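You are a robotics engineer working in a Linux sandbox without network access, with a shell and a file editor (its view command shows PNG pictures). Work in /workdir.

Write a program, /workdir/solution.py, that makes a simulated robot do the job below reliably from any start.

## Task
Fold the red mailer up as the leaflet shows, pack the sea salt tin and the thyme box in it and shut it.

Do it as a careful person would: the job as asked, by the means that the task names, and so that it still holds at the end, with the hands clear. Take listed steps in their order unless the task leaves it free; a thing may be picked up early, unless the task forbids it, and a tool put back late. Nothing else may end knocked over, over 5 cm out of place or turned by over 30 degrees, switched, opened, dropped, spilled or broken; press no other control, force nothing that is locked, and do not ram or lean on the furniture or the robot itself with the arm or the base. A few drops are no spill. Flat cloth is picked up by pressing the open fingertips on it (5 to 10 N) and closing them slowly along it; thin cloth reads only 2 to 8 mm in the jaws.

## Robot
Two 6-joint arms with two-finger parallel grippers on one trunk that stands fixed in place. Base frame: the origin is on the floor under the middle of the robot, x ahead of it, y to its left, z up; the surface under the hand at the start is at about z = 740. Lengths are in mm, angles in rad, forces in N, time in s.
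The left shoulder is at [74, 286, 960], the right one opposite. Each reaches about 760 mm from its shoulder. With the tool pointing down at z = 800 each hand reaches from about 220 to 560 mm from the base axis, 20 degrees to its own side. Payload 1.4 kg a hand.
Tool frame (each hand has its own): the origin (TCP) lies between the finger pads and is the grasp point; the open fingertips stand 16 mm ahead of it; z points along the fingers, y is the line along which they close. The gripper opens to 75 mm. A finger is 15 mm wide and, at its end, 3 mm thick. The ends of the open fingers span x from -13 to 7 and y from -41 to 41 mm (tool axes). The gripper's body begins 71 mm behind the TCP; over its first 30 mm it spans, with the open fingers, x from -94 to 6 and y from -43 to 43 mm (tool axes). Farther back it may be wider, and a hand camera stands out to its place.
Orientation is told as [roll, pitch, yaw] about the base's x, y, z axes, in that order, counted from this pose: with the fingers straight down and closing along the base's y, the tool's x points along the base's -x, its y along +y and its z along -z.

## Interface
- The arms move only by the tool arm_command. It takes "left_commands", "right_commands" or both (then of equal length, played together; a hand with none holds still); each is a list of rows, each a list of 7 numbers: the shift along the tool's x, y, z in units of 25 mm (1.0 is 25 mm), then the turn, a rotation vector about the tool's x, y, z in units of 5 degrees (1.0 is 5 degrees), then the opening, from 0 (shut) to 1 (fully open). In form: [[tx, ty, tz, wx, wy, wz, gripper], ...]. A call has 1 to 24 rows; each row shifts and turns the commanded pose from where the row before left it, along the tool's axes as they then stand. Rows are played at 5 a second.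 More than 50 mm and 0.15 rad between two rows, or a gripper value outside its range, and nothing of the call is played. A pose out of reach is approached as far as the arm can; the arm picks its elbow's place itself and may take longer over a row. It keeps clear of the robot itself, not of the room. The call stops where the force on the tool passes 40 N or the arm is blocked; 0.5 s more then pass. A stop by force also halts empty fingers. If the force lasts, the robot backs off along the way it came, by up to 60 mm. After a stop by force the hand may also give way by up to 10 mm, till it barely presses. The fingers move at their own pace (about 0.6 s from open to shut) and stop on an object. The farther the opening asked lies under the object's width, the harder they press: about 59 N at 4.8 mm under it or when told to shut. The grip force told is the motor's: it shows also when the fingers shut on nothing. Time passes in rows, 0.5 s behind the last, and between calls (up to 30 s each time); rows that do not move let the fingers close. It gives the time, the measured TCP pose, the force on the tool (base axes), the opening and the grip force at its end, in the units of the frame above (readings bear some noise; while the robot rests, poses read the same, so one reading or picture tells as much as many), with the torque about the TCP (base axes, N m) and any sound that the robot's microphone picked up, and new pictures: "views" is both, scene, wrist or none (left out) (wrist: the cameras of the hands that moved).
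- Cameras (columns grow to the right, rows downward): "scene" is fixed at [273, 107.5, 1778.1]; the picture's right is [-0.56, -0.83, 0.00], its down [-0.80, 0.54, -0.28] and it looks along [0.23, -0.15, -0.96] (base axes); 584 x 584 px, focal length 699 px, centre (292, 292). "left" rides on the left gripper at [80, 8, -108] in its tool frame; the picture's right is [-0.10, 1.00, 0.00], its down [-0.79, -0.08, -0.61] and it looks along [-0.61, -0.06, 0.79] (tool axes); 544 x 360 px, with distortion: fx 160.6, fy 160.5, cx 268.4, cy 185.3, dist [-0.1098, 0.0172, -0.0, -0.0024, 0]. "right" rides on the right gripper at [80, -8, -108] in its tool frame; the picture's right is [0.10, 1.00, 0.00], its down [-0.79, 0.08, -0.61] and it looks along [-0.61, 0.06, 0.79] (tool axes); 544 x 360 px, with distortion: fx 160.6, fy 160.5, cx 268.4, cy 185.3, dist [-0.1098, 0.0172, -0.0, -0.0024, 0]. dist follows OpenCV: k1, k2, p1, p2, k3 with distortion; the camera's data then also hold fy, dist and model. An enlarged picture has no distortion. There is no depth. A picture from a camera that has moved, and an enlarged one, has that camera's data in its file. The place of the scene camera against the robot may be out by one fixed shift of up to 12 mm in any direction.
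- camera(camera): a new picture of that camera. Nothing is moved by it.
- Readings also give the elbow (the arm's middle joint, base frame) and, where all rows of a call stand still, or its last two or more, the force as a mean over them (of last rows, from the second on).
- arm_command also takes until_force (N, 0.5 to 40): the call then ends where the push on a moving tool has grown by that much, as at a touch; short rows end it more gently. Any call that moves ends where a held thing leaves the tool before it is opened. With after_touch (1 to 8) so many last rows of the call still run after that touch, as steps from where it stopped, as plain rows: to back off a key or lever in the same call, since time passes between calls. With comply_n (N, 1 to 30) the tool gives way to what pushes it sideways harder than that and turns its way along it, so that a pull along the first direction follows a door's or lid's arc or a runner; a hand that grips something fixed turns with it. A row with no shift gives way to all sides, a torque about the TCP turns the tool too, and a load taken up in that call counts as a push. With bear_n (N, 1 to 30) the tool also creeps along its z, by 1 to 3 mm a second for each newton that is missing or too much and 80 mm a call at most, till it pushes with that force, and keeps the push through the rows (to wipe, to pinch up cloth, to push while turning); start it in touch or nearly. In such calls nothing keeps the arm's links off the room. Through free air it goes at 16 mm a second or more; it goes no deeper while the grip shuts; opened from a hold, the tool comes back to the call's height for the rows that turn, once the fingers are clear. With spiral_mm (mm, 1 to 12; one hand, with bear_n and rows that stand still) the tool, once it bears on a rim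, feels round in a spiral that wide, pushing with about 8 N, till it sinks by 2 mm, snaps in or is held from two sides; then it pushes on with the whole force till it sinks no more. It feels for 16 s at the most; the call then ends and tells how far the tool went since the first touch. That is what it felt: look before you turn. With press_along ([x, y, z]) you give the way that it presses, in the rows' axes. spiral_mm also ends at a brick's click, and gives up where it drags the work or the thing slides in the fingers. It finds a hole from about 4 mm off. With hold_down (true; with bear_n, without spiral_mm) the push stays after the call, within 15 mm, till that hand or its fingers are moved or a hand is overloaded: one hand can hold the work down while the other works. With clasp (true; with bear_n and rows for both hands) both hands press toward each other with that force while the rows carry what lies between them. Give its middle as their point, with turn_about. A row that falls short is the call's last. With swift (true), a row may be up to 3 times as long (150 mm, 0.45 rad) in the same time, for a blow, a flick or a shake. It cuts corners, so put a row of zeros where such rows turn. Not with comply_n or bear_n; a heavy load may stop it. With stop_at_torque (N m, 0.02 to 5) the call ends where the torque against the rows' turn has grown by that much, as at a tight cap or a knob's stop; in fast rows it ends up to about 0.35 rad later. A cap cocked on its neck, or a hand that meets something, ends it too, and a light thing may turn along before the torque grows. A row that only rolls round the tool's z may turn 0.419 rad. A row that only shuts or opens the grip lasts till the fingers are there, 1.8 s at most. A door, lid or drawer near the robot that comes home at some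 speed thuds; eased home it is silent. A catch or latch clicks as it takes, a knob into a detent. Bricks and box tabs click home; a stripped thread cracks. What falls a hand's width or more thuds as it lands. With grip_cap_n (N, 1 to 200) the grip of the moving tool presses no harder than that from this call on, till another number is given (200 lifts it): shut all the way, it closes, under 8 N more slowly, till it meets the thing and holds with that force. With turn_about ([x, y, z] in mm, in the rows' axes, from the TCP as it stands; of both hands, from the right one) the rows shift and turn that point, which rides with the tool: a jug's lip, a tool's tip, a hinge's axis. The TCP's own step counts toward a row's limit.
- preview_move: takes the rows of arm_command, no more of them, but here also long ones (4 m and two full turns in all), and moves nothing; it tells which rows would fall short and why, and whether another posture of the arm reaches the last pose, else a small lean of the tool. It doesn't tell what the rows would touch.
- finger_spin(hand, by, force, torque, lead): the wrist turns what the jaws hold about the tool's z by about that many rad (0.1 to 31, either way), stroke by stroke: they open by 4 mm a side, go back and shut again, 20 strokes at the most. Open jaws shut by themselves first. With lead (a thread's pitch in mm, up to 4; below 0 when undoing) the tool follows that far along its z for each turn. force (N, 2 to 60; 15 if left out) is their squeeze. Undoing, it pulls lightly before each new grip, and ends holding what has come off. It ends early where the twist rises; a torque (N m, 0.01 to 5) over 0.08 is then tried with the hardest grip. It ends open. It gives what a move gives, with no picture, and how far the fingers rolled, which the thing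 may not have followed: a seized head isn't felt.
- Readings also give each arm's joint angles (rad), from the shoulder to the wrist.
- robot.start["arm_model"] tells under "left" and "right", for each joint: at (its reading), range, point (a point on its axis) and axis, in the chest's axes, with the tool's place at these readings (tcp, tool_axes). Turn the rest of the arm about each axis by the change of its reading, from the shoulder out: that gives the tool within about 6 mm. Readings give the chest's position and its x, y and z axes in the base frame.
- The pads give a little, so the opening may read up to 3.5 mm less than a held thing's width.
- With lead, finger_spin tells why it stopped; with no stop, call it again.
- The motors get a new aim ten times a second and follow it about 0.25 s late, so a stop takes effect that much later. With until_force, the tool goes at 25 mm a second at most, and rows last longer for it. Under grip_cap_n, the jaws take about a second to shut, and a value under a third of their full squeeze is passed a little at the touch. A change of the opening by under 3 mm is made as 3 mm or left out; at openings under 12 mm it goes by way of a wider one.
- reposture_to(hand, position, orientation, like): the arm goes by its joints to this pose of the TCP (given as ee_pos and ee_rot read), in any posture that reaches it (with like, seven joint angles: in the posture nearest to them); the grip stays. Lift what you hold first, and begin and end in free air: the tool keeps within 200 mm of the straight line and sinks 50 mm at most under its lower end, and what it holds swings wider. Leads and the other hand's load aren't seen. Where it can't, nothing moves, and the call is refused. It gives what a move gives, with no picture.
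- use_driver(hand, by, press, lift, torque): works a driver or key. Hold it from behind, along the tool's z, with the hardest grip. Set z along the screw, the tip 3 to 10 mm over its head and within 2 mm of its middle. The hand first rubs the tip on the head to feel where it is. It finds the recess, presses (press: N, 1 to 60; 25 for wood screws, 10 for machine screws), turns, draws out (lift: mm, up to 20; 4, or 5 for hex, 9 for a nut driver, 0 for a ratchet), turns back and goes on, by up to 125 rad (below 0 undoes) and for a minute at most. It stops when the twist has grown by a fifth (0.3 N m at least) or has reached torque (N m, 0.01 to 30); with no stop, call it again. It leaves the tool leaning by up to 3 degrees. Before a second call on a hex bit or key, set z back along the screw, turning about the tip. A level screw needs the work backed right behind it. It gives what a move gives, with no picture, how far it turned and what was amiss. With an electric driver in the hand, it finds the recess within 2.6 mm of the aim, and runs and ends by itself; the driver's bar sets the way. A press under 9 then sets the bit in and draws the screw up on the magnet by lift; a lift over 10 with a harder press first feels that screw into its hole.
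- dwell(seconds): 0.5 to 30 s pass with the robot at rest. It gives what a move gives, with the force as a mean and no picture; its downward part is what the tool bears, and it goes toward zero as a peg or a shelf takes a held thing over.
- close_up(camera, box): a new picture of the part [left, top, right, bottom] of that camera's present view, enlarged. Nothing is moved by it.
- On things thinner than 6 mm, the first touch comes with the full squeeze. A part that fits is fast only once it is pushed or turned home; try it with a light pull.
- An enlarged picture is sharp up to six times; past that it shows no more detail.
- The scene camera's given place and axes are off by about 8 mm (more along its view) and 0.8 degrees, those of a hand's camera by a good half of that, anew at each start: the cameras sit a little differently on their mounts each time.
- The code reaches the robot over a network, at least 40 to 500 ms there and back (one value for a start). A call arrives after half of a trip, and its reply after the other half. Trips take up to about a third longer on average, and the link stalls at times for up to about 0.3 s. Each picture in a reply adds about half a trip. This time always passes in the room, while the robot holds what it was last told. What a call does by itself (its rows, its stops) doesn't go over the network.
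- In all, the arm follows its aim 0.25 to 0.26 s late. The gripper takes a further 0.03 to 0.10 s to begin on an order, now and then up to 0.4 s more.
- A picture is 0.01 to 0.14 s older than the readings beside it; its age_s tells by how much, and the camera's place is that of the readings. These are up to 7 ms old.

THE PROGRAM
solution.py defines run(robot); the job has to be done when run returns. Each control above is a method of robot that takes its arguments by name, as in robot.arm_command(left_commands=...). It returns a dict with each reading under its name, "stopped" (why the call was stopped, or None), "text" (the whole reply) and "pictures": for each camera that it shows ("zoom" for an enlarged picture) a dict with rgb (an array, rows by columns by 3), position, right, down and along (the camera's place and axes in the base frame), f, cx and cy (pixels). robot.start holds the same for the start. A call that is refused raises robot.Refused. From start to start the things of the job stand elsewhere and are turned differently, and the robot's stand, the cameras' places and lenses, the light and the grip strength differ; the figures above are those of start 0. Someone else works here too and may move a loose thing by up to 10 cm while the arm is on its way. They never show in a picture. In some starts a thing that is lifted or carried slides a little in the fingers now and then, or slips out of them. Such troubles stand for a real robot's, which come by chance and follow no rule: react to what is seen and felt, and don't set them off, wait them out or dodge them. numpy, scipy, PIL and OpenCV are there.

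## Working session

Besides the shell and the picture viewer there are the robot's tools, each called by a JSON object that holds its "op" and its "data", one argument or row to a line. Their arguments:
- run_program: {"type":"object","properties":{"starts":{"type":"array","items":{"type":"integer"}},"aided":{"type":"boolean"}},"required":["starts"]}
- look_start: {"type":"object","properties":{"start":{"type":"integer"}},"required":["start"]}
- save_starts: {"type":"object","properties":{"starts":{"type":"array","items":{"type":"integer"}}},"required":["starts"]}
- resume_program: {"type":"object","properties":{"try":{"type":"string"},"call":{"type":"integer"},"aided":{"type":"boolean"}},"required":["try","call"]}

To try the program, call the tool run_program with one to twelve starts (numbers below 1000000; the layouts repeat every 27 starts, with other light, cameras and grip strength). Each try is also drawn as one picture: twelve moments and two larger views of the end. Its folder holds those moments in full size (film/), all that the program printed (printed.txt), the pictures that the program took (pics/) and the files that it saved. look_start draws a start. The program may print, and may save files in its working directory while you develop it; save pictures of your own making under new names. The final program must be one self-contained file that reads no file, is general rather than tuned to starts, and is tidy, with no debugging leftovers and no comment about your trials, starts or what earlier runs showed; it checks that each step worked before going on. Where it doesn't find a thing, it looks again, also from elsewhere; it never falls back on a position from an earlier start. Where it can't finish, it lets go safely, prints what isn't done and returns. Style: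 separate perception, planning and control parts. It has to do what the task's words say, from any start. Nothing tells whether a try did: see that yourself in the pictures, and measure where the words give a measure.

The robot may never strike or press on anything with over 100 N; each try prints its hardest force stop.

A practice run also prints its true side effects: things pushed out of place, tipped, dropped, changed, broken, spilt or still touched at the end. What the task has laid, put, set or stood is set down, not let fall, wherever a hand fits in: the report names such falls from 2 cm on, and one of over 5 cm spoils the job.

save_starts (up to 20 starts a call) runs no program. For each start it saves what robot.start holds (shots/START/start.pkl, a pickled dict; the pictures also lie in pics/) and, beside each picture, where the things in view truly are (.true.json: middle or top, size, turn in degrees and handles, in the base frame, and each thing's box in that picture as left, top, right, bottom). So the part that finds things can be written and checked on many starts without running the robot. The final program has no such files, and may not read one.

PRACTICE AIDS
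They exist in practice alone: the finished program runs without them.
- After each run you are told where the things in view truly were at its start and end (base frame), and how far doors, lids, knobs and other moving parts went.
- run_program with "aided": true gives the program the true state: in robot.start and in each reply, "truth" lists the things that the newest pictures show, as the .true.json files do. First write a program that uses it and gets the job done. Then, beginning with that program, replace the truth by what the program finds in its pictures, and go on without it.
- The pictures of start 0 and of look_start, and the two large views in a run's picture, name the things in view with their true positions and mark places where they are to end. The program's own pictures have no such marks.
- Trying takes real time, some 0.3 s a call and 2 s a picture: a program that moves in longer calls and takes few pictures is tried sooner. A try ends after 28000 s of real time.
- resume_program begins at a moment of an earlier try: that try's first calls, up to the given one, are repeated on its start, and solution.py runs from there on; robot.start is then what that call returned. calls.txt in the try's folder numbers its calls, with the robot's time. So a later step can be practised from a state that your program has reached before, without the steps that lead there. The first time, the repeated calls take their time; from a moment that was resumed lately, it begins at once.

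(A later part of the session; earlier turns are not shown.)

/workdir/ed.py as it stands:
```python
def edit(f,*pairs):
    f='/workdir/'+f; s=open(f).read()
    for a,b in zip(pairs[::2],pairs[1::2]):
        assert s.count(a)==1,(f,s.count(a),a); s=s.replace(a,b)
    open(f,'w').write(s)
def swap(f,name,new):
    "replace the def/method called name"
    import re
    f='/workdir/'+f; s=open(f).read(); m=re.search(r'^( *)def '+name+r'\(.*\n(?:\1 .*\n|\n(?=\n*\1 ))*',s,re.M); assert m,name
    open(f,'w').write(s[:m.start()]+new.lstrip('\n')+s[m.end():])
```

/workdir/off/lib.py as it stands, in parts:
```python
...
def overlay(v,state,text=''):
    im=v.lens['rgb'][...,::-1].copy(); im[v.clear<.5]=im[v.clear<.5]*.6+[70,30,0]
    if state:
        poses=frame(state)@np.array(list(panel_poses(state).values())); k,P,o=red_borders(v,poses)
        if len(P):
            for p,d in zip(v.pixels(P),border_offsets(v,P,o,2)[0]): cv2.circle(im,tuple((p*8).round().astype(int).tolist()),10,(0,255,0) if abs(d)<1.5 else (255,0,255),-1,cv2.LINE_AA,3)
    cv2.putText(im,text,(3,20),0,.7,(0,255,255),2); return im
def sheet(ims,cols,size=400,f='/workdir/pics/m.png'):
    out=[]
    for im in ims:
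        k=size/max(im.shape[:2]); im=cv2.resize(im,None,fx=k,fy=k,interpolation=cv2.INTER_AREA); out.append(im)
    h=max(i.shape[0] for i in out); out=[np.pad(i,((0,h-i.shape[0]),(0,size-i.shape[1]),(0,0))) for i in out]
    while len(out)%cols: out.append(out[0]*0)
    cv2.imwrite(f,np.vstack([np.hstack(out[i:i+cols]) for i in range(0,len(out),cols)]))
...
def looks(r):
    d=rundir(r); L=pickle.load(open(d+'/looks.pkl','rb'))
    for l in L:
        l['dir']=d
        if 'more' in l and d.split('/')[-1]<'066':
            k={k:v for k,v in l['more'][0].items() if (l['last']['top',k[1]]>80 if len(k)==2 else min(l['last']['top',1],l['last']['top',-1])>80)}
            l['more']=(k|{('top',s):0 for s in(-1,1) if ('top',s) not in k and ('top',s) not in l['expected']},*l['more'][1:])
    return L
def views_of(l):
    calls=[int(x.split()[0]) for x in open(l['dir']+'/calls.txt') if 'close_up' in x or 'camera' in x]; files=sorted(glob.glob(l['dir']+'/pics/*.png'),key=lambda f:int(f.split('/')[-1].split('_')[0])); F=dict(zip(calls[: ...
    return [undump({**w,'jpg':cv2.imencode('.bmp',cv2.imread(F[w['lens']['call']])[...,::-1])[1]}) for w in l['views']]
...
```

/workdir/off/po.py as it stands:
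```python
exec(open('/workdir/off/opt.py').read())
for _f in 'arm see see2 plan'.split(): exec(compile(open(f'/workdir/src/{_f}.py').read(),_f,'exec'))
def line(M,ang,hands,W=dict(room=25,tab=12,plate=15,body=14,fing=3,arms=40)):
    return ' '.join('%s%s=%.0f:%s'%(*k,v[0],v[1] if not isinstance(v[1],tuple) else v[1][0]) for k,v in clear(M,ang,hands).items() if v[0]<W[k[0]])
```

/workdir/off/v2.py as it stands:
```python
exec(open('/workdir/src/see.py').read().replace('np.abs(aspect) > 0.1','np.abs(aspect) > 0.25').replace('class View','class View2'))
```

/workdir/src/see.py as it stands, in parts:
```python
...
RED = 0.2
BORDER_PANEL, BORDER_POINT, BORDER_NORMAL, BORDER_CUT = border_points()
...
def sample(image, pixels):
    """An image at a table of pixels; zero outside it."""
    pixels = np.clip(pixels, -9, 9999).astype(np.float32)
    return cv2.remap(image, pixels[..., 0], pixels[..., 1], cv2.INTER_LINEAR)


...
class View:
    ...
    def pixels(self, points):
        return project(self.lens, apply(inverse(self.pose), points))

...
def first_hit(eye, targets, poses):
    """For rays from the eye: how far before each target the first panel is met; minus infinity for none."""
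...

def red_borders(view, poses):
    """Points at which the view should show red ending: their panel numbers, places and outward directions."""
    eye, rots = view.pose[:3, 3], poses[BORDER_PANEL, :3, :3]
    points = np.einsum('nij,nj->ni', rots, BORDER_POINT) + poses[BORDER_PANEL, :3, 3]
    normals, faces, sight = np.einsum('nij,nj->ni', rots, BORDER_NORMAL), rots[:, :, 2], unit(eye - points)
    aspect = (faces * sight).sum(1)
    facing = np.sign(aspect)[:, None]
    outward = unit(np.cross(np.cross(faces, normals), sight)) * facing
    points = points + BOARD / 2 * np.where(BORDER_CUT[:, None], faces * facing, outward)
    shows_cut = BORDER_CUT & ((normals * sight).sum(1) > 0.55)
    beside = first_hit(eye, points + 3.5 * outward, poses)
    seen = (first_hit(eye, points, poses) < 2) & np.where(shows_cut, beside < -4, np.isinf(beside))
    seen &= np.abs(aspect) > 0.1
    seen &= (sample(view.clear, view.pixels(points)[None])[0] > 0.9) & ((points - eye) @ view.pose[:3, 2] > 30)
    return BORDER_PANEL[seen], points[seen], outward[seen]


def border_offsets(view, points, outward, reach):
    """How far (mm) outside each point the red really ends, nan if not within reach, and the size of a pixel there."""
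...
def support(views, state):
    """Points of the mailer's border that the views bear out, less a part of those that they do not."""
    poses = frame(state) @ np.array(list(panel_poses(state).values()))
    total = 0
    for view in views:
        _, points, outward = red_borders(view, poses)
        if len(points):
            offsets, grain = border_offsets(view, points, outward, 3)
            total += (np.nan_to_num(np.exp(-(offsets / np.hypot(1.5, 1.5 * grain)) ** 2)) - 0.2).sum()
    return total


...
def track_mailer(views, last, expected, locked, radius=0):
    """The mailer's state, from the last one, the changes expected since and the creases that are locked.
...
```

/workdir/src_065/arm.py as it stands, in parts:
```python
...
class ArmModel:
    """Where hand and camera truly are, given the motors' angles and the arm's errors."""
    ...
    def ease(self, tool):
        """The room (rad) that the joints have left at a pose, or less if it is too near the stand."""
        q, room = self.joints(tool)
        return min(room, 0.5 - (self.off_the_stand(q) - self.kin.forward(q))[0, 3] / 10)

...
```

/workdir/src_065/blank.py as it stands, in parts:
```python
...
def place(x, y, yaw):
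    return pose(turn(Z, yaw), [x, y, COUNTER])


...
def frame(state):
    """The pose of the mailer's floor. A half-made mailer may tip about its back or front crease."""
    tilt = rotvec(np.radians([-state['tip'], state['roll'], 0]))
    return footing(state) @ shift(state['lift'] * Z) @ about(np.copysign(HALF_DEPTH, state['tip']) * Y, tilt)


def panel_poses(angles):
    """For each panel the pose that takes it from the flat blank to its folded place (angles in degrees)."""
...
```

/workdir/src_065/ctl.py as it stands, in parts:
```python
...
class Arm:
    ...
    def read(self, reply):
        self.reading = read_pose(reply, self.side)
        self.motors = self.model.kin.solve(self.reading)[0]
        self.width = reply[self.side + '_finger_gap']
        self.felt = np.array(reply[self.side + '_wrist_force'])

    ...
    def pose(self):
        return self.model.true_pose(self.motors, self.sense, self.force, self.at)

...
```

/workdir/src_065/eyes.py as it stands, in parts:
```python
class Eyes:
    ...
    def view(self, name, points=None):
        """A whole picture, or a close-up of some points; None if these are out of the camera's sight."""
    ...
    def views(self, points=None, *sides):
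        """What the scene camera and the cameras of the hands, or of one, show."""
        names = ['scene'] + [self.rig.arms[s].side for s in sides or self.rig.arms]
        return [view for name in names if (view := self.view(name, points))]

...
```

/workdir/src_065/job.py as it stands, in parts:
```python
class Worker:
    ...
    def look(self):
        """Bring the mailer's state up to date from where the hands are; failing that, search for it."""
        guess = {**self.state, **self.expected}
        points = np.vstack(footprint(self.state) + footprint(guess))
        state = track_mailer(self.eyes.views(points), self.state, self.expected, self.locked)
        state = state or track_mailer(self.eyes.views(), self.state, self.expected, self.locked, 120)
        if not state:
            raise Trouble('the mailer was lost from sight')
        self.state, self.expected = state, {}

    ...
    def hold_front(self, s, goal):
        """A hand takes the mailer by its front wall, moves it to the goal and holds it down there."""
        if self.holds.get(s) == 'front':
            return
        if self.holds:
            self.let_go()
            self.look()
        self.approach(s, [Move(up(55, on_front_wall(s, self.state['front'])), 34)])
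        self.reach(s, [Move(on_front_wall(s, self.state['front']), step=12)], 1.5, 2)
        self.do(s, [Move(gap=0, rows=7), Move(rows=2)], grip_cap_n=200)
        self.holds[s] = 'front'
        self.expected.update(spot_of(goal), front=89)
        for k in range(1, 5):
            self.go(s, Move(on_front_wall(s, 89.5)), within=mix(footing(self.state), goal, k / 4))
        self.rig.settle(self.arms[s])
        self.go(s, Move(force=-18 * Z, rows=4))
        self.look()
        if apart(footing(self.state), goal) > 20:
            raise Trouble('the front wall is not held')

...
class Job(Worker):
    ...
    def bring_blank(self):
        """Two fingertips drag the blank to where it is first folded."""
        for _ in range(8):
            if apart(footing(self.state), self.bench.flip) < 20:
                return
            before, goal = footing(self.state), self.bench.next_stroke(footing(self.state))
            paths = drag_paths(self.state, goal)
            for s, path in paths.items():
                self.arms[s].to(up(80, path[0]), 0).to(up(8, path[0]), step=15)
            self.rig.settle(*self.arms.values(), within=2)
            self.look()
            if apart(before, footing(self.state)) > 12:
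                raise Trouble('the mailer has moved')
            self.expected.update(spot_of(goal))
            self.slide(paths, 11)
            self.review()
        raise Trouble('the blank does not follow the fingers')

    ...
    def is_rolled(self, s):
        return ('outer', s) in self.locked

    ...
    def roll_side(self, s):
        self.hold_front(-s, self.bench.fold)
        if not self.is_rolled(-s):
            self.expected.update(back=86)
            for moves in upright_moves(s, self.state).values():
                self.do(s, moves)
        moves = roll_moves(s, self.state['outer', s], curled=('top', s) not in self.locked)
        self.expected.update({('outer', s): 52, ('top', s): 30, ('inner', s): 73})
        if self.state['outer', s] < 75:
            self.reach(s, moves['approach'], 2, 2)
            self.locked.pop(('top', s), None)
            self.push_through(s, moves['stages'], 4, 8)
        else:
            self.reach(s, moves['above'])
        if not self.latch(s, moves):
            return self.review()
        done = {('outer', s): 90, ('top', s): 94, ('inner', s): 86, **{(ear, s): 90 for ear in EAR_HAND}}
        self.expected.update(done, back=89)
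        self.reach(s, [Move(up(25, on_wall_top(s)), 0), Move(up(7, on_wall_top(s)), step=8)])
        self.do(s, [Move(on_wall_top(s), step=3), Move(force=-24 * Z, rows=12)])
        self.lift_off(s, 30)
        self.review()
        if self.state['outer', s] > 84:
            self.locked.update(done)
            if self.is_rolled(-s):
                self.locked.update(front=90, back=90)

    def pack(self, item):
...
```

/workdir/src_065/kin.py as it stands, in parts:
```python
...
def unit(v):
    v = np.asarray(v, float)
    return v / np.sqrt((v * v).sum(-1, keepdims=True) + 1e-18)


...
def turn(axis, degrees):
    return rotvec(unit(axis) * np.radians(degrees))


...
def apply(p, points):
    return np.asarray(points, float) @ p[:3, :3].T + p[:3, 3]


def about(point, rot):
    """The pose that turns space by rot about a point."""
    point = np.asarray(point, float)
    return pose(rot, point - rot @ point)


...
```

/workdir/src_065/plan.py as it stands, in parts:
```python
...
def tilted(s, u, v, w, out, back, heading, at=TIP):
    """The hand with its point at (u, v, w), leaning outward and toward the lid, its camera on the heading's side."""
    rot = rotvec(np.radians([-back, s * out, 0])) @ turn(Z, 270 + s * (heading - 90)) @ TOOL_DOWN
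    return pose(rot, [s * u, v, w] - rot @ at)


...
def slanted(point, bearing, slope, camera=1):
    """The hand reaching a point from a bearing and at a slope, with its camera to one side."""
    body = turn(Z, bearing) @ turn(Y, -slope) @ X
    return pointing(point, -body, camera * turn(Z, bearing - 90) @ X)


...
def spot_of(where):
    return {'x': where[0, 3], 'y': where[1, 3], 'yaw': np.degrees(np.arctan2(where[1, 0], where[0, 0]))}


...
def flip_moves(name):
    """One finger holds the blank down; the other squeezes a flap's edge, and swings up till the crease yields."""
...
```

```bash
cd /workdir && time NEG=1 python3 off/ev.py '065*' 'flip|ear|lift|wing|tuck|raise|shut'
```

```text
flip 38 pos 0.9/2.7 hinge 0.6/1 q0.97/0.92 t1.2
raise_front 8 pos 1.2/2.4 hinge 0.4/1 q0.95/0.90 t1.3
raise_back 42 pos 1.7/3.4 hinge 1.3/7 q0.85/0.70 t1.6 1:217(ld5) 1:225(ld7) 3:174(ld5)
fold_ear 32 pos 1.3/2.6 hinge 2.2/99 q0.88/0.69 t1.4 1:352(Lfe99) 16:293(Lfe-5) 3:314(Lfe99)
lift_side 16 pos 1.2/2.2 hinge 0.9/3 q0.90/0.75 t1.3
fold_tuck 7 pos 1.5/1.8 hinge 0.6/1 q0.89/0.83 t1.6
fold_wing 24 pos 1.4/2.1 hinge 0.8/2 q0.86/0.78 t1.4
steer_tuck 11 pos 1.7/4.2 hinge 1.4/11 q0.88/0.76 t1.7 3:542(y4) 3:578(tk11)
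shut 7 pos 1.8/3.1 hinge 3.0/19 q0.85/0.82 t1.6 1:634(tk-5) 21:607(ld7 tk19)
ALL 1.35 3 0.893
real	2m24.786s
user	4m34.326s
sys	0m0.377s
```

```bash
cd /workdir && cat off/show.py; python3 - <<'E'
exec(open('/workdir/off/lib.py').read())
ims=[]
for r,n in (('065_start16',573),):
    l=[l for l in looks(r) if l['n']==n and 'last' in l][0]; V=views_of(l); g=track_mailer(V,l['last'],l['expected'],*l['more'])
    print({k:round(v) for k,v in g.items()},l['truth'])
    ims+=[overlay(v,g) for v in V]+[overlay(v,{**g,'lid':91,'tuck':89}) for v in V]
sheet(ims,3,430)
E
```

```text
"show.py size run:call ..."
exec(open('/workdir/off/lib.py').read())
ims=[]
for a in sys.argv[2:]:
    r,n=a.split(':'); l=[l for l in looks(r) if l['n']==int(n)][0]; st=l['got'] or {**l['last'],**l['truth']}
    ims+=[overlay(v,st,a) for v in views_of(l)]
sheet(ims,3,int(sys.argv[1]))
{'x': 420, 'y': 6, 'lift': 0, 'yaw': -90, 'tip': 0, 'roll': 0, 'front': 90, 'back': 91, 'lid': 85, 'tuck': 110, ('outer', -1): 90, ('outer', 1): 90, ('top', -1): 94, ('top', 1): 94, ('inner', -1): 86, ('inner', 1): 86, ('front_ear', -1): 90, ('front_ear', 1): 90, ('back_ear', -1): 90, ('back_ear', 1): 90, ('wing', -1): 104, ('wing', 1): 87} {'front': 89.3, 'back': 91.1, 'lid': 91.5, 'tuck': 88.1, ('outer', -1): 89.6, ('outer', 1): 89.6, ('top', -1): 93.8, ('top', 1): 93.1, ('inner', -1): 85.5, ('inner', 1): 86.2, ('front_ear', -1): 89.5, ('front_ear', 1): 89.5, ('wing', -1): 103.3, ('wing', 1): 89.0, 'x': np.float64(419.66236495400597), 'y': np.float64(7.5913171114926055), 'yaw': np.float64(-90.39246803035418), 'tip': 0}
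```

View /workdir/pics/m.png

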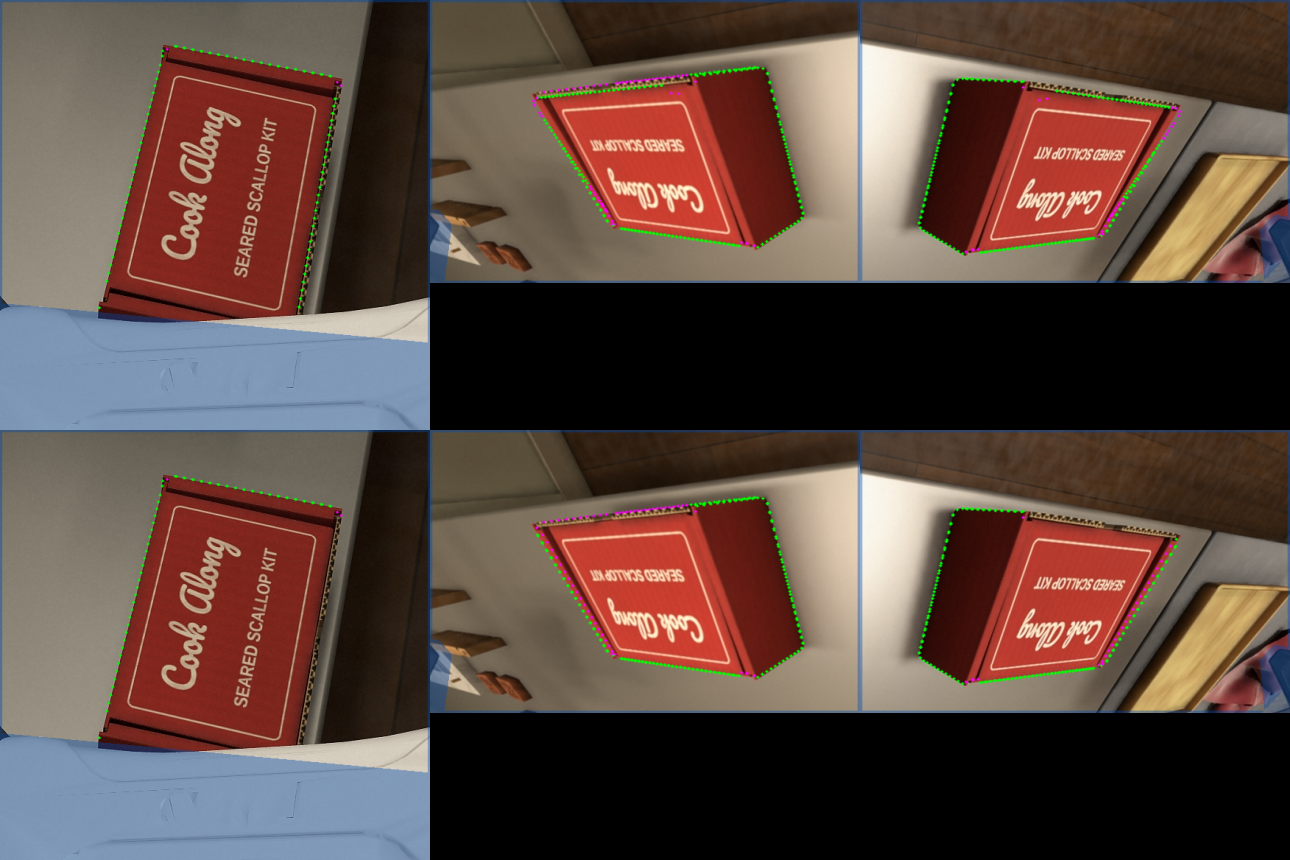

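```bash
cd /workdir && python3 - <<'E'
from ed import *
swap('src/see.py','red_borders','''
def border_of(poses):
    """The points round all panels of the folded mailer, their outward normals and those of their panels' faces."""
    rots = poses[BORDER_PANEL, :3, :3]
    return (np.einsum('nij,nj->ni', rots, BORDER_POINT) + poses[BORDER_PANEL, :3, 3],
            np.einsum('nij,nj->ni', rots, BORDER_NORMAL), rots[:, :, 2])


def red_cuts(view, poses):
    """At how many points the view should show the board's pale cut edge, and shows only red."""
    eye, (points, normals, faces) = view.pose[:3, 3], border_of(poses)
    shown = BORDER_CUT & ((normals * unit(eye - points)).sum(1) > 0.7) & (first_hit(eye, points, poses) < 2)
    across = points[:, None] + np.arange(-4, 5)[:, None] * faces[:, None]
    return (shown & (sample(view.red, view.pixels(across)).min(1) > RED)).sum()


def red_borders(view, poses):
    """Points at which the view should show red ending: their panel numbers, places and outward directions."""
    eye, (points, normals, faces) = view.pose[:3, 3], border_of(poses)
    sight = unit(eye - points)
    aspect = (faces * sight).sum(1)
    facing = np.sign(aspect)[:, None]
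    outward = unit(np.cross(np.cross(faces, normals), sight)) * facing
    points = points + BOARD / 2 * np.where(BORDER_CUT[:, None], faces * facing, outward)
    shows_cut = BORDER_CUT & ((normals * sight).sum(1) > 0.55)
    beside = first_hit(eye, points + 3.5 * outward, poses)
    seen = (first_hit(eye, points, poses) < 2) & np.where(shows_cut, beside < -4, np.isinf(beside))
    seen &= np.abs(aspect) > 0.1
    seen &= (sample(view.clear, view.pixels(points)[None])[0] > 0.9) & ((points - eye) @ view.pose[:3, 2] > 30)
    return BORDER_PANEL[seen], points[seen], outward[seen]
''')
edit('src/see.py','''        _, points, outward = red_borders(view, poses)
        if len(points):
            offsets, grain = border_offsets(view, points, outward, 3)''','''        _, points, outward = red_borders(view, poses)
        total -= red_cuts(view, poses)
        if len(points):
            offsets, grain = border_offsets(view, points, outward, 3)''')
E
time NEG=1 python3 off/ev.py '065*' 'ear|wing|steer'; python3 off/ev.py '065*' 'ear|wing|steer|roll'
```

```text
fold_ear 32 pos 1.3/2.6 hinge 3.6/100 q0.88/0.69 t1.7 1:352(Lfe99) 16:293(Lfe100) 3:314(Lfe97) 4:324(Lfe98)
fold_wing 24 pos 1.4/2.1 hinge 0.8/2 q0.86/0.78 t1.5
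steer_tuck 11 pos 1.7/4.2 hinge 1.2/6 q0.88/0.80 t1.9 3:542(y4) 3:578(tk6)
ALL 1.4 1 0.872
fold_ear 32 pos 1.3/2.4 hinge 1.7/6 q0.89/0.68 t2.1 16:310(Lfe6)
roll_side 16 pos 1.9/4.2 hinge 1.8/10 q0.88/0.69 t5.6 1:401(y4 Lfe-8) 16:254(Rfe-9) 16:342(Lfe-10) 2:390(Lfe-10) 22:315(Rfe-10) 3:274(Rfe-10) 4:290(Rfe-5) 4:378(Lfe-10)
fold_wing 31 pos 1.5/5.6 hinge 0.7/4 q0.87/0.80 t1.6 3:502(y6)
steer_tuck 12 pos 1.9/3.2 hinge 2.2/23 q0.84/0.70 t2.5 1:634(tk23)
ALL 1.56 6 0.875
real	1m4.284s
user	1m54.302s
sys	0m0.326s
```

```bash
cd /workdir && python3 - <<'E'
exec(open('/workdir/off/lib.py').read())
ims=[]
for r,n in (('065_start1',352),('065_start4',324)):
    l=[l for l in looks(r) if l['n']==n and 'last' in l][0]; V=views_of(l); k=('front_ear',-1); g=track_mailer(V,l['got'],{k:89},*l['more'])
    print(l['got'][k],g[k],g['front'],l['truth'][k])
    for a in (-14,-10,-6,g[k]):
        st={**g,k:a}; poses=frame(st)@np.array(list(panel_poses(st).values()))
        print(a,[(round(support([v],st)),red_cuts(v,poses)) for v in V])
    ims+=[overlay(v,g) for v in V[:2]]
sheet(ims,2,500)
E
```

```text
-8.909253472594195 89.0 100.81454597381249 -9.9
-14 [(55, np.int64(17)), (147, np.int64(5)), (73, np.int64(0))]
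-10 [(57, np.int64(17)), (143, np.int64(6)), (73, np.int64(0))]
-6 [(58, np.int64(17)), (142, np.int64(6)), (73, np.int64(0))]
89.0 [(61, np.int64(17)), (149, np.int64(0)), (73, np.int64(0))]
-11.453248391456782 89.0 100.2452871551295 -9.5
-14 [(55, np.int64(17)), (138, np.int64(5)), (86, np.int64(1))]
-10 [(60, np.int64(17)), (133, np.int64(7)), (86, np.int64(1))]
-6 [(56, np.int64(17)), (132, np.int64(7)), (86, np.int64(1))]
89.0 [(54, np.int64(17)), (140, np.int64(0)), (86, np.int64(1))]
```

View /workdir/pics/m.png

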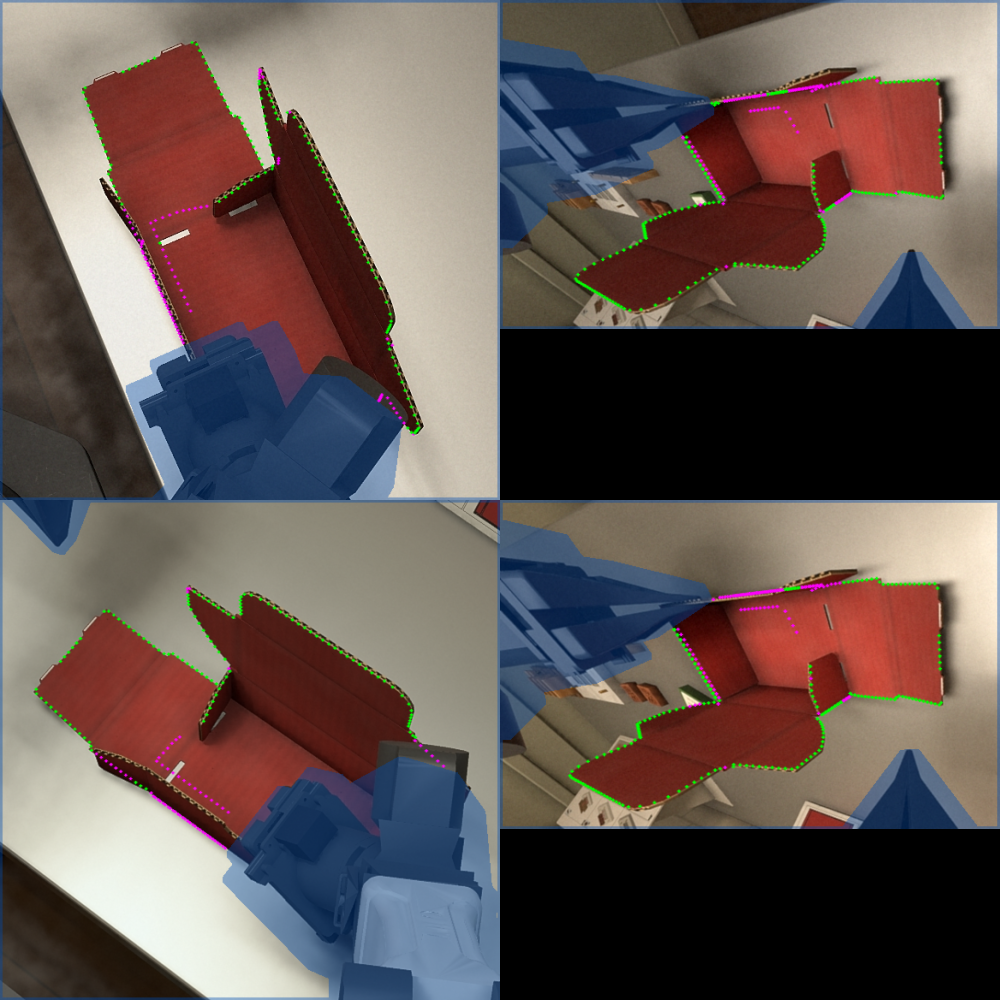

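```bash
cd /workdir && python3 - <<'E'
from ed import *
edit('off/lib.py',"            l['more']=(k|","            if l.get('truth') and 88.5<l['truth'].get('front',89 if 'ear' in l['where'] else 0)<91: k['front']=89.5\n            l['more']=(k|")
edit('src/job.py','''        state = track_mailer(self.eyes.views(points), self.state, self.expected, self.locked)
        state = state or track_mailer(self.eyes.views(), self.state, self.expected, self.locked, 120)
''','''        locked = {**self.locked, 'front': 89.5} if 'front' in self.holds.values() else self.locked
        state = track_mailer(self.eyes.views(points), self.state, self.expected, locked)
        state = state or track_mailer(self.eyes.views(), self.state, self.expected, locked, 120)
''','''            self.locked.update(done)
            if self.is_rolled(-s):
                self.locked.update(front=90, back=90)
''','''            self.locked.update(done, front=89.5, back=89.5)
''',"self.expected.update(spot_of(goal), front=89)","self.expected.update(spot_of(goal))")
E
NEG=1 python3 off/ev.py '065*' 'ear'; python3 off/ev.py '065*' 'ear'
```

```text
fold_ear 32 pos 1.3/2.6 hinge 0.3/1 q0.90/0.84 t1.6
ALL 1.3 0 0.903
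fold_ear 32 pos 1.3/2.4 hinge 1.6/6 q0.91/0.83 t2.0 16:310(Lfe6)
ALL 1.25 0 0.907
```

```bash
cd /workdir && grep -h "ITEM\|##" runs/065_start14/log.txt | cut -c1-110 | sed -n 1,30p; cat > off/t22.py <<'E'
exec(open('/workdir/off/lib.py').read())
st=pickle.load(open('/workdir/runs/065_start14/start.pkl','rb')); m=ArmModel('right',st)
def ok(where,G): return min(m.ease(up(h,where@G)) for h in(0,70))>.12
for name,Gs in (('pack',[ITEM_GRASP]),('any',[ITEM_GRASP,tilted(1,0,0,5,0,0,-90),tilted(1,0,0,5,0,20,-90)])):
    print(name)
    for x in range(700,230,-50):
        print(x,' '.join(''.join('#' if any(ok(place(x,y,a+e),G) for e in(0,180) for G in Gs) else '.' for a in range(0,180,20)) for y in range(-100,-560,-60)))
E
python3 off/t22.py
```

```text
[41 76] ## cal0.96
[42 76] ITEM search:5 sea 574,178,70 0.83 d[ 0.5 -1.5  0. ][ 0.   0.  -1.5] e[-0. -1.  0.] tilt0 uv[-278.1  11
[43 76] ITEM search:5 thy 628,-285,17 0.87 d[1. 0. 0.][ 0.   0.  -0.7] e[-1.5  0.9  0. ] tilt0 uv[149.3 301.8 
[354 748] ITEM pick:16 sea 570,180,-110 0.60 d[-0.5 -5.   0. ][0. 0. 0.] e[-4.6  1.2  0. ] tilt0 uv[-176.  153
[369 767] ITEM pack:13 sea 404,35,-90 0.54 d[0.9 3.  0. ][0. 0. 0.] e[-0.7 -0.7  1.8] tilt11 uv[-31. -16.  87.
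[379 787] ITEM pack:21 sea 432,36,-91 0.83 d[-1.  3.  0.][ 0.   0.  -0.7] e[ 1.  -0.9  0. ] tilt0 uv[-34.2   8
[389 801] ITEM pick:9 thy 628,-286,17 0.64 d[-0.5 -1.   0. ][0. 0. 0.] e[-1.7 -0.2  0. ] tilt0 uv[284.3 213.  
[398 817] ITEM search:5 thy 465,-286,18 0.86 d[0.5 1.  0. ][0. 0. 0.] e[-0.8  1.1  0. ] tilt0 uv[289.2  49.1  
[403 828] ITEM pick:9 thy 464,-282,18 0.62 d[0.5 4.  0. ][0. 0. 0.] e[-1.5  5.1  0. ] tilt0 uv[289.2  49.1   9
[413 844] ITEM search:5 thy 447,-285,19 0.86 d[-0.5  0.   0. ][0.  0.  0.7] e[0.1 0.3 0. ] tilt0 uv[287.5  30.
[419 856] ITEM pick:9 thy 447,-285,19 0.63 d[0.5 0.5 0. ][0. 0. 0.] e[0.4 1.  0. ] tilt0 uv[287.5  30.    9. ]
[422 864] ## 18!pick:the thyme box is out of reach
[430 880] ## 18#2
[435 885] ITEM search:5 thy 482,-283,18 0.86 d[-1.  -0.5  0. ][0. 0. 0.] e[-0.2  0.2  0. ] tilt0 uv[284.9  65.
[440 897] ITEM pick:9 thy 481,-280,18 0.61 d[0.  3.5 0. ][0. 0. 0.] e[-1.3  3.6  0. ] tilt0 uv[284.9  65.    9
[452 914] ITEM search:5 thy 445,-285,18 0.86 d[-0.5 -0.   0. ][0. 0. 0.] e[-0.4  0.3  0. ] tilt0 uv[287.6  28.
[458 927] ITEM pick:9 thy 444,-282,18 0.62 d[0.5 3.5 0. ][0. 0. 0.] e[-1.   3.8  0. ] tilt0 uv[287.6  28.    9
[469 944] ITEM search:5 thy 478,-287,17 0.86 d[1.  0.5 0. ][ 0.   0.  -0.7] e[-0.6  0.8  0. ] tilt0 uv[289.   
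[474 955] ITEM pick:9 thy 479,-287,17 0.63 d[ 0.5 -0.5  0. ][0. 0. 0.] e[-0.   0.5  0. ] tilt0 uv[289.   62.1 
[477 962] ## 18!pick:the thyme box is out of reach
[485 979] ## 18#3
[490 984] ITEM search:5 thy 447,-285,18 0.86 d[0.  0.5 0. ][0. 0. 0.] e[-0.6  1.   0. ] tilt0 uv[287.5  31.   
[495 995] ITEM pick:9 thy 448,-285,18 0.63 d[ 0.5 -0.5  0. ][0. 0. 0.] e[0.  0.7 0. ] tilt0 uv[287.5  31.    9
[504 1009] ITEM search:5 thy 483,-286,16 0.86 d[ 0.5 -1.   0. ][ 0.   0.  -1.5] e[-0.7  0.7  0. ] tilt0 uv[287
[510 1022] ITEM pick:9 thy 483,-288,16 0.64 d[-0.5 -2.   0. ][0. 0. 0.] e[-0.6 -1.3  0. ] tilt0 uv[287.9  67. 
[520 1038] ITEM search:5 thy 449,-285,17 0.86 d[ 1.5 -0.5  0. ][ 0.   0.  -0.7] e[0.1 0.5 0. ] tilt0 uv[287.5 
[524 1047] ITEM pick:9 thy 449,-281,17 0.62 d[1. 4. 0.][0. 0. 0.] e[-0.1  4.6  0. ] tilt0 uv[287.5  32.    9. 
[527 1055] ## 18!pick:the thyme box is out of reach
[535 1070] ## 18#4
[540 1076] ITEM search:5 thy 483,-286,15 0.86 d[ 0.5 -1.   0. ][ 0.  0. -3.] e[-0.7  0.7  0. ] tilt0 uv[287.9 
pack
700 ......... ......... ......... ......... ......... ......... ......... .........
650 .....#... ....###.. ...#####. ...####.. ...####.. ..#####.. ...###... .........
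600 ...###### ..####### ..####### .######## .######## .#######. .######.. .#####...
550 #.####### ######### ######### ######### ######### ######### ########. ########.
500 ######### ######### ######### ######### ######### ######### ######### #########
450 ######### ######### ######### ######### ######### ######### ######### #########
400 ######### ######### ######### ######### ######### ######### ######### #########
350 ######### ######### ######### ######### ######### ######### ######### #########
300 ###....## ###....## ###....## ###....## ###....## ###....## ###....## ###....##
250 ###.....# ###.....# ##......# ##......# ##......# ##......# ##.....## ##.....##
any
700 ......... ......... ......... ......... ......... ......... ......... .........
650 .....#... ....###.. ...#####. ...####.. ...####.. ..#####.. ...###... .........
600 ...###### ..####### ..####### .######## .######## .#######. .#######. .#####...
550 #.####### ######### ######### ######### ######### ######### ######### ########.
500 ######### ######### ######### ######### ######### ######### ######### #########
450 ######### ######### ######### ######### ######### ######### ######### #########
400 ######### ######### ######### ######### ######### ######### ######### #########
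350 ######### ######### ######### ######### ######### ######### ######### #########
300 ######### ######### ######### ######### ######### ######### ######### #########
250 ######### ######### ######### ######### ######### ######### ######### #########
```

```bash
cd /workdir && for d in runs/065_start* runs/063_start*; do for st in 4 5; do awk "/STEP $st /{f=1} /STEP $((st+1)) /{f=0} f" $d/log.txt | grep "flip:[78] \|LOOK flip:10" | sed 's/.*flip:[78] r m\([-0-9,]*\) g\([0-9]*\).*/\1 g\2/; s/.*LOOK.*\(\(ft\|bk\)=[-0-9]*([-0-9]*)\).*/\1|/' | tr '\n' ' '; done; echo; done
```

```text
-4,-3,4 g62 0,0,0 g57 ft=20(21)| -1,1,2 g63 -4,-2,-5 g50 bk=9(10)| -1,2,2 g61 -6,1,-3 g54 bk=20(21)| 
-1,-3,2 g63 1,-3,-1 g57 ft=19(20)| -3,4,1 g55 -6,1,-4 g54 bk=13(14)| 
-2,-3,3 g64 1,-1,1 g57 ft=21(22)| 1,-1,1 g62 -2,-2,-5 g52 bk=9(10)| 
-3,-4,1 g62 2,0,-3 g57 ft=19(20)| -2,4,0 g63 -7,-5,-6 g53 bk=-0(0)| -1,4,0 g61 -6,-1,-6 g52 bk=6(6)| -1,4,0 g61 -6,1,-5 g54 bk=19(19)| 
-4,-4,2 g62 -1,-3,-2 g57 ft=18(19)| 0,-1,-2 g64 -2,-2,-5 g54 bk=13(14)| 
-1,-4,3 g64 0,-3,0 g57 ft=19(20)| 1,0,1 g64 -1,-7,-5 g52 bk=1(2)| 2,-1,0 g64 0,-1,-4 g52 bk=11(11)| 
-4,-8,3 g59 -2,-4,0 g58 ft=18(19)| 2,-3,-1 g60 0,-4,-7 g54 bk=14(16)| 
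-1,-6,-1 g61 0,-8,-3 g57 ft=18(19)| 1,1,-4 g54 2,-4,-9 g52 bk=-1(0)| 2,-4,-4 g56 4,-6,-9 g52 bk=-1(-0)| 4,-3,-3 g56 5,-2,-8 g54 bk=12(12)| 
-2,-4,3 g63 2,1,1 g58 ft=20(21)| 1,1,1 g66 -4,-4,-5 g49 bk=10(11)| 
-2,-2,3 g63 1,1,0 g57 ft=20(20)| 1,0,1 g64 -2,-4,-5 g52 bk=8(9)| -1,0,1 g63 -6,-1,-4 g54 bk=17(18)| 
-2,-3,2 g64 1,-2,0 g57 ft=21(21)| 1,0,0 g60 -1,-2,-6 g52 bk=8(8)| -1,0,0 g60 -5,-2,-5 g54 bk=19(20)| 
-1,-6,0 g58 2,0,-3 g57 ft=19(20)| -2,4,0 g65 -7,-5,-6 g54 bk=-1(-0)| -1,3,0 g63 -5,0,-6 g53 bk=11(12)| 
0,-3,2 g58 0,-2,-1 g57 ft=19(20)| 2,0,0 g64 3,2,-5 g54 bk=14(15)| 
-3,-6,3 g60 -1,-4,0 g58 ft=18(19)| 3,-3,-1 g60 0,-4,-7 g54 bk=15(15)| 
-1,-2,1 g66 -2,-5,-1 g56 ft=18(19)| 7,-5,-3 g60 8,-4,-9 g49 bk=8(8)| 5,-3,-4 g54 6,-2,-7 g54 bk=13(13)| 
-8,-4,3 g62 -4,-2,-1 g57 ft=19(20)| -2,1,0 g59 -6,0,-4 g54 bk=16(16)| 
```

```bash
cd /workdir && cat > off/t23.py <<'E'
exec(open('/workdir/off/po.py').read())
for x in (350,390,424):
  for sw in (48,56):
    FLIPS['back']=(1,(100,45),Y,X,15,63,sw); m=flip_moves('back')
    for ph in('press','swing'):
        print(x,sw,ph,line(place(x,0,-113),{'front':20,('inner',1):20,'back':0 if ph=='press' else 45},{1:(m[ph][0].goal,60,[('back_ear',1),('outer',1)]),-1:(BACK_HOLDER,0,[('outer',-1)])},dict(room=30,tab=12,plate=15,body=14,fing=3,arms=60)))
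ang={'front':90,'back':90,'tuck':68}|{(k,s):a for s in(-1,1) for k,a in(('outer',90),('top',94),('inner',86),('front_ear',90),('back_ear',90),('wing',92))}
for o,b,h in((45,15,-90),(45,15,0),(45,15,-45),(55,20,-90),(35,10,-45)):
  for lid in(-25,-12,10,40):
    p=apply(panel_poses({'back':90,'lid':lid})['lid'],(35,195,-5))
    print(o,b,h,lid,line(place(420,0,-90),{**ang,'lid':max(lid,-12)},{1:(tilted(1,*p,o,b,h),0,['tip']),-1:(WALL_HOLDER,0,['tip'])}))
E
python3 off/t23.py
```

```text
350 48 press fingR=3:wing bodyL=-2:inner
350 48 swing bodyL=-2:inner
350 56 press fingR=3:wing bodyL=-2:inner
350 56 swing bodyL=-2:inner
390 48 press fingR=3:wing bodyL=-2:inner
390 48 swing bodyL=-2:inner
390 56 press fingR=3:wing bodyL=-2:inner
390 56 swing bodyL=-2:inner
424 48 press fingR=3:wing bodyL=-2:inner
424 48 swing bodyL=-2:inner
424 56 press fingR=3:wing bodyL=-2:inner
424 56 swing bodyL=-2:inner
45 15 -90 -25 roomR=-28:4 bodyL=8:lid
45 15 -90 -12 roomR=-15:4 bodyL=8:lid
45 15 -90 10 roomR=15:4 bodyL=7:wing
45 15 -90 40 bodyL=11:lid
45 15 0 -25 roomR=-8:4 bodyL=8:lid
45 15 0 -12 roomR=5:4 bodyL=8:lid
45 15 0 10 bodyL=7:wing
45 15 0 40 bodyL=11:lid
45 15 -45 -25 roomR=-26:4 bodyL=8:lid
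45 15 -45 -12 roomR=-14:4 bodyL=8:lid
45 15 -45 10 roomR=15:4 bodyL=7:wing
45 15 -45 40 bodyL=11:lid
55 20 -90 -25 roomR=-36:4 bodyL=8:lid
55 20 -90 -12 roomR=-22:4 bodyL=8:lid
55 20 -90 10 roomR=-1:4 bodyL=7:wing
55 20 -90 40 bodyL=11:lid
35 10 -45 -25 roomR=-22:4 bodyL=8:lid
35 10 -45 -12 roomR=-11:4 bodyL=8:lid
35 10 -45 10 roomR=20:4 bodyL=7:wing
35 10 -45 40 bodyL=11:lid
```

```bash
cd /workdir && cat > off/t23.py <<'E'
exec(open('/workdir/off/po.py').read())
H=slanted((-60,0,BOARD),190,52,-1)
for x in (350,424):
    FLIPS['back']=(1,(100,45),Y,X,15,63,55); m=flip_moves('back')
    for ph in('press','swing'):
        print(x,ph,line(place(x,0,-113),{'front':20,('inner',1):20,'back':0 if ph=='press' else 50},{1:(m[ph][0].goal,60,[('back_ear',1),('outer',1)]),-1:(H,0,[('outer',-1)])},dict(room=30,tab=12,plate=15,body=14,fing=3,arms=60)))
ang={'front':90,'back':90,'tuck':68}|{(k,s):a for s in(-1,1) for k,a in(('outer',90),('top',94),('inner',86),('front_ear',90),('back_ear',90),('wing',92))}
def finger(point,tilt): return about(point, turn(X, tilt)) @ tilted(1, *point, 30, 0, 0)
for p,t,lid in(((130,60,190),15,-12),((35,100,180),12,-12),((35,100,140),10,-12),((35,75,140),6,-5),((35,45,140),0,10),((35,4,127),0,40)):
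    print(p,line(place(420,0,-90),{**ang,'lid':lid},{1:(finger(np.array(p,float),t),0,[]),-1:(WALL_HOLDER,0,['tip',('outer',-1),('top',-1)])},dict(room=30,tab=12,plate=15,body=14,fing=15,arms=60)))
E
python3 off/t23.py
```

```text
350 press fingR=3:wing arms=49:
350 swing bodyL=7:back_ear arms=52:
424 press fingR=3:wing arms=49:
424 swing bodyL=7:back_ear arms=50:
(130, 60, 190) bodyL=8:lid
(35, 100, 180) bodyL=8:lid
(35, 100, 140) fingR=10:tuck bodyR=2:tuck bodyL=8:lid
(35, 75, 140) fingR=2:tuck bodyR=7:tuck bodyL=7:lid
(35, 45, 140) fingR=2:tuck bodyL=7:wing
(35, 4, 127) fingR=4:lid bodyL=11:lid
```

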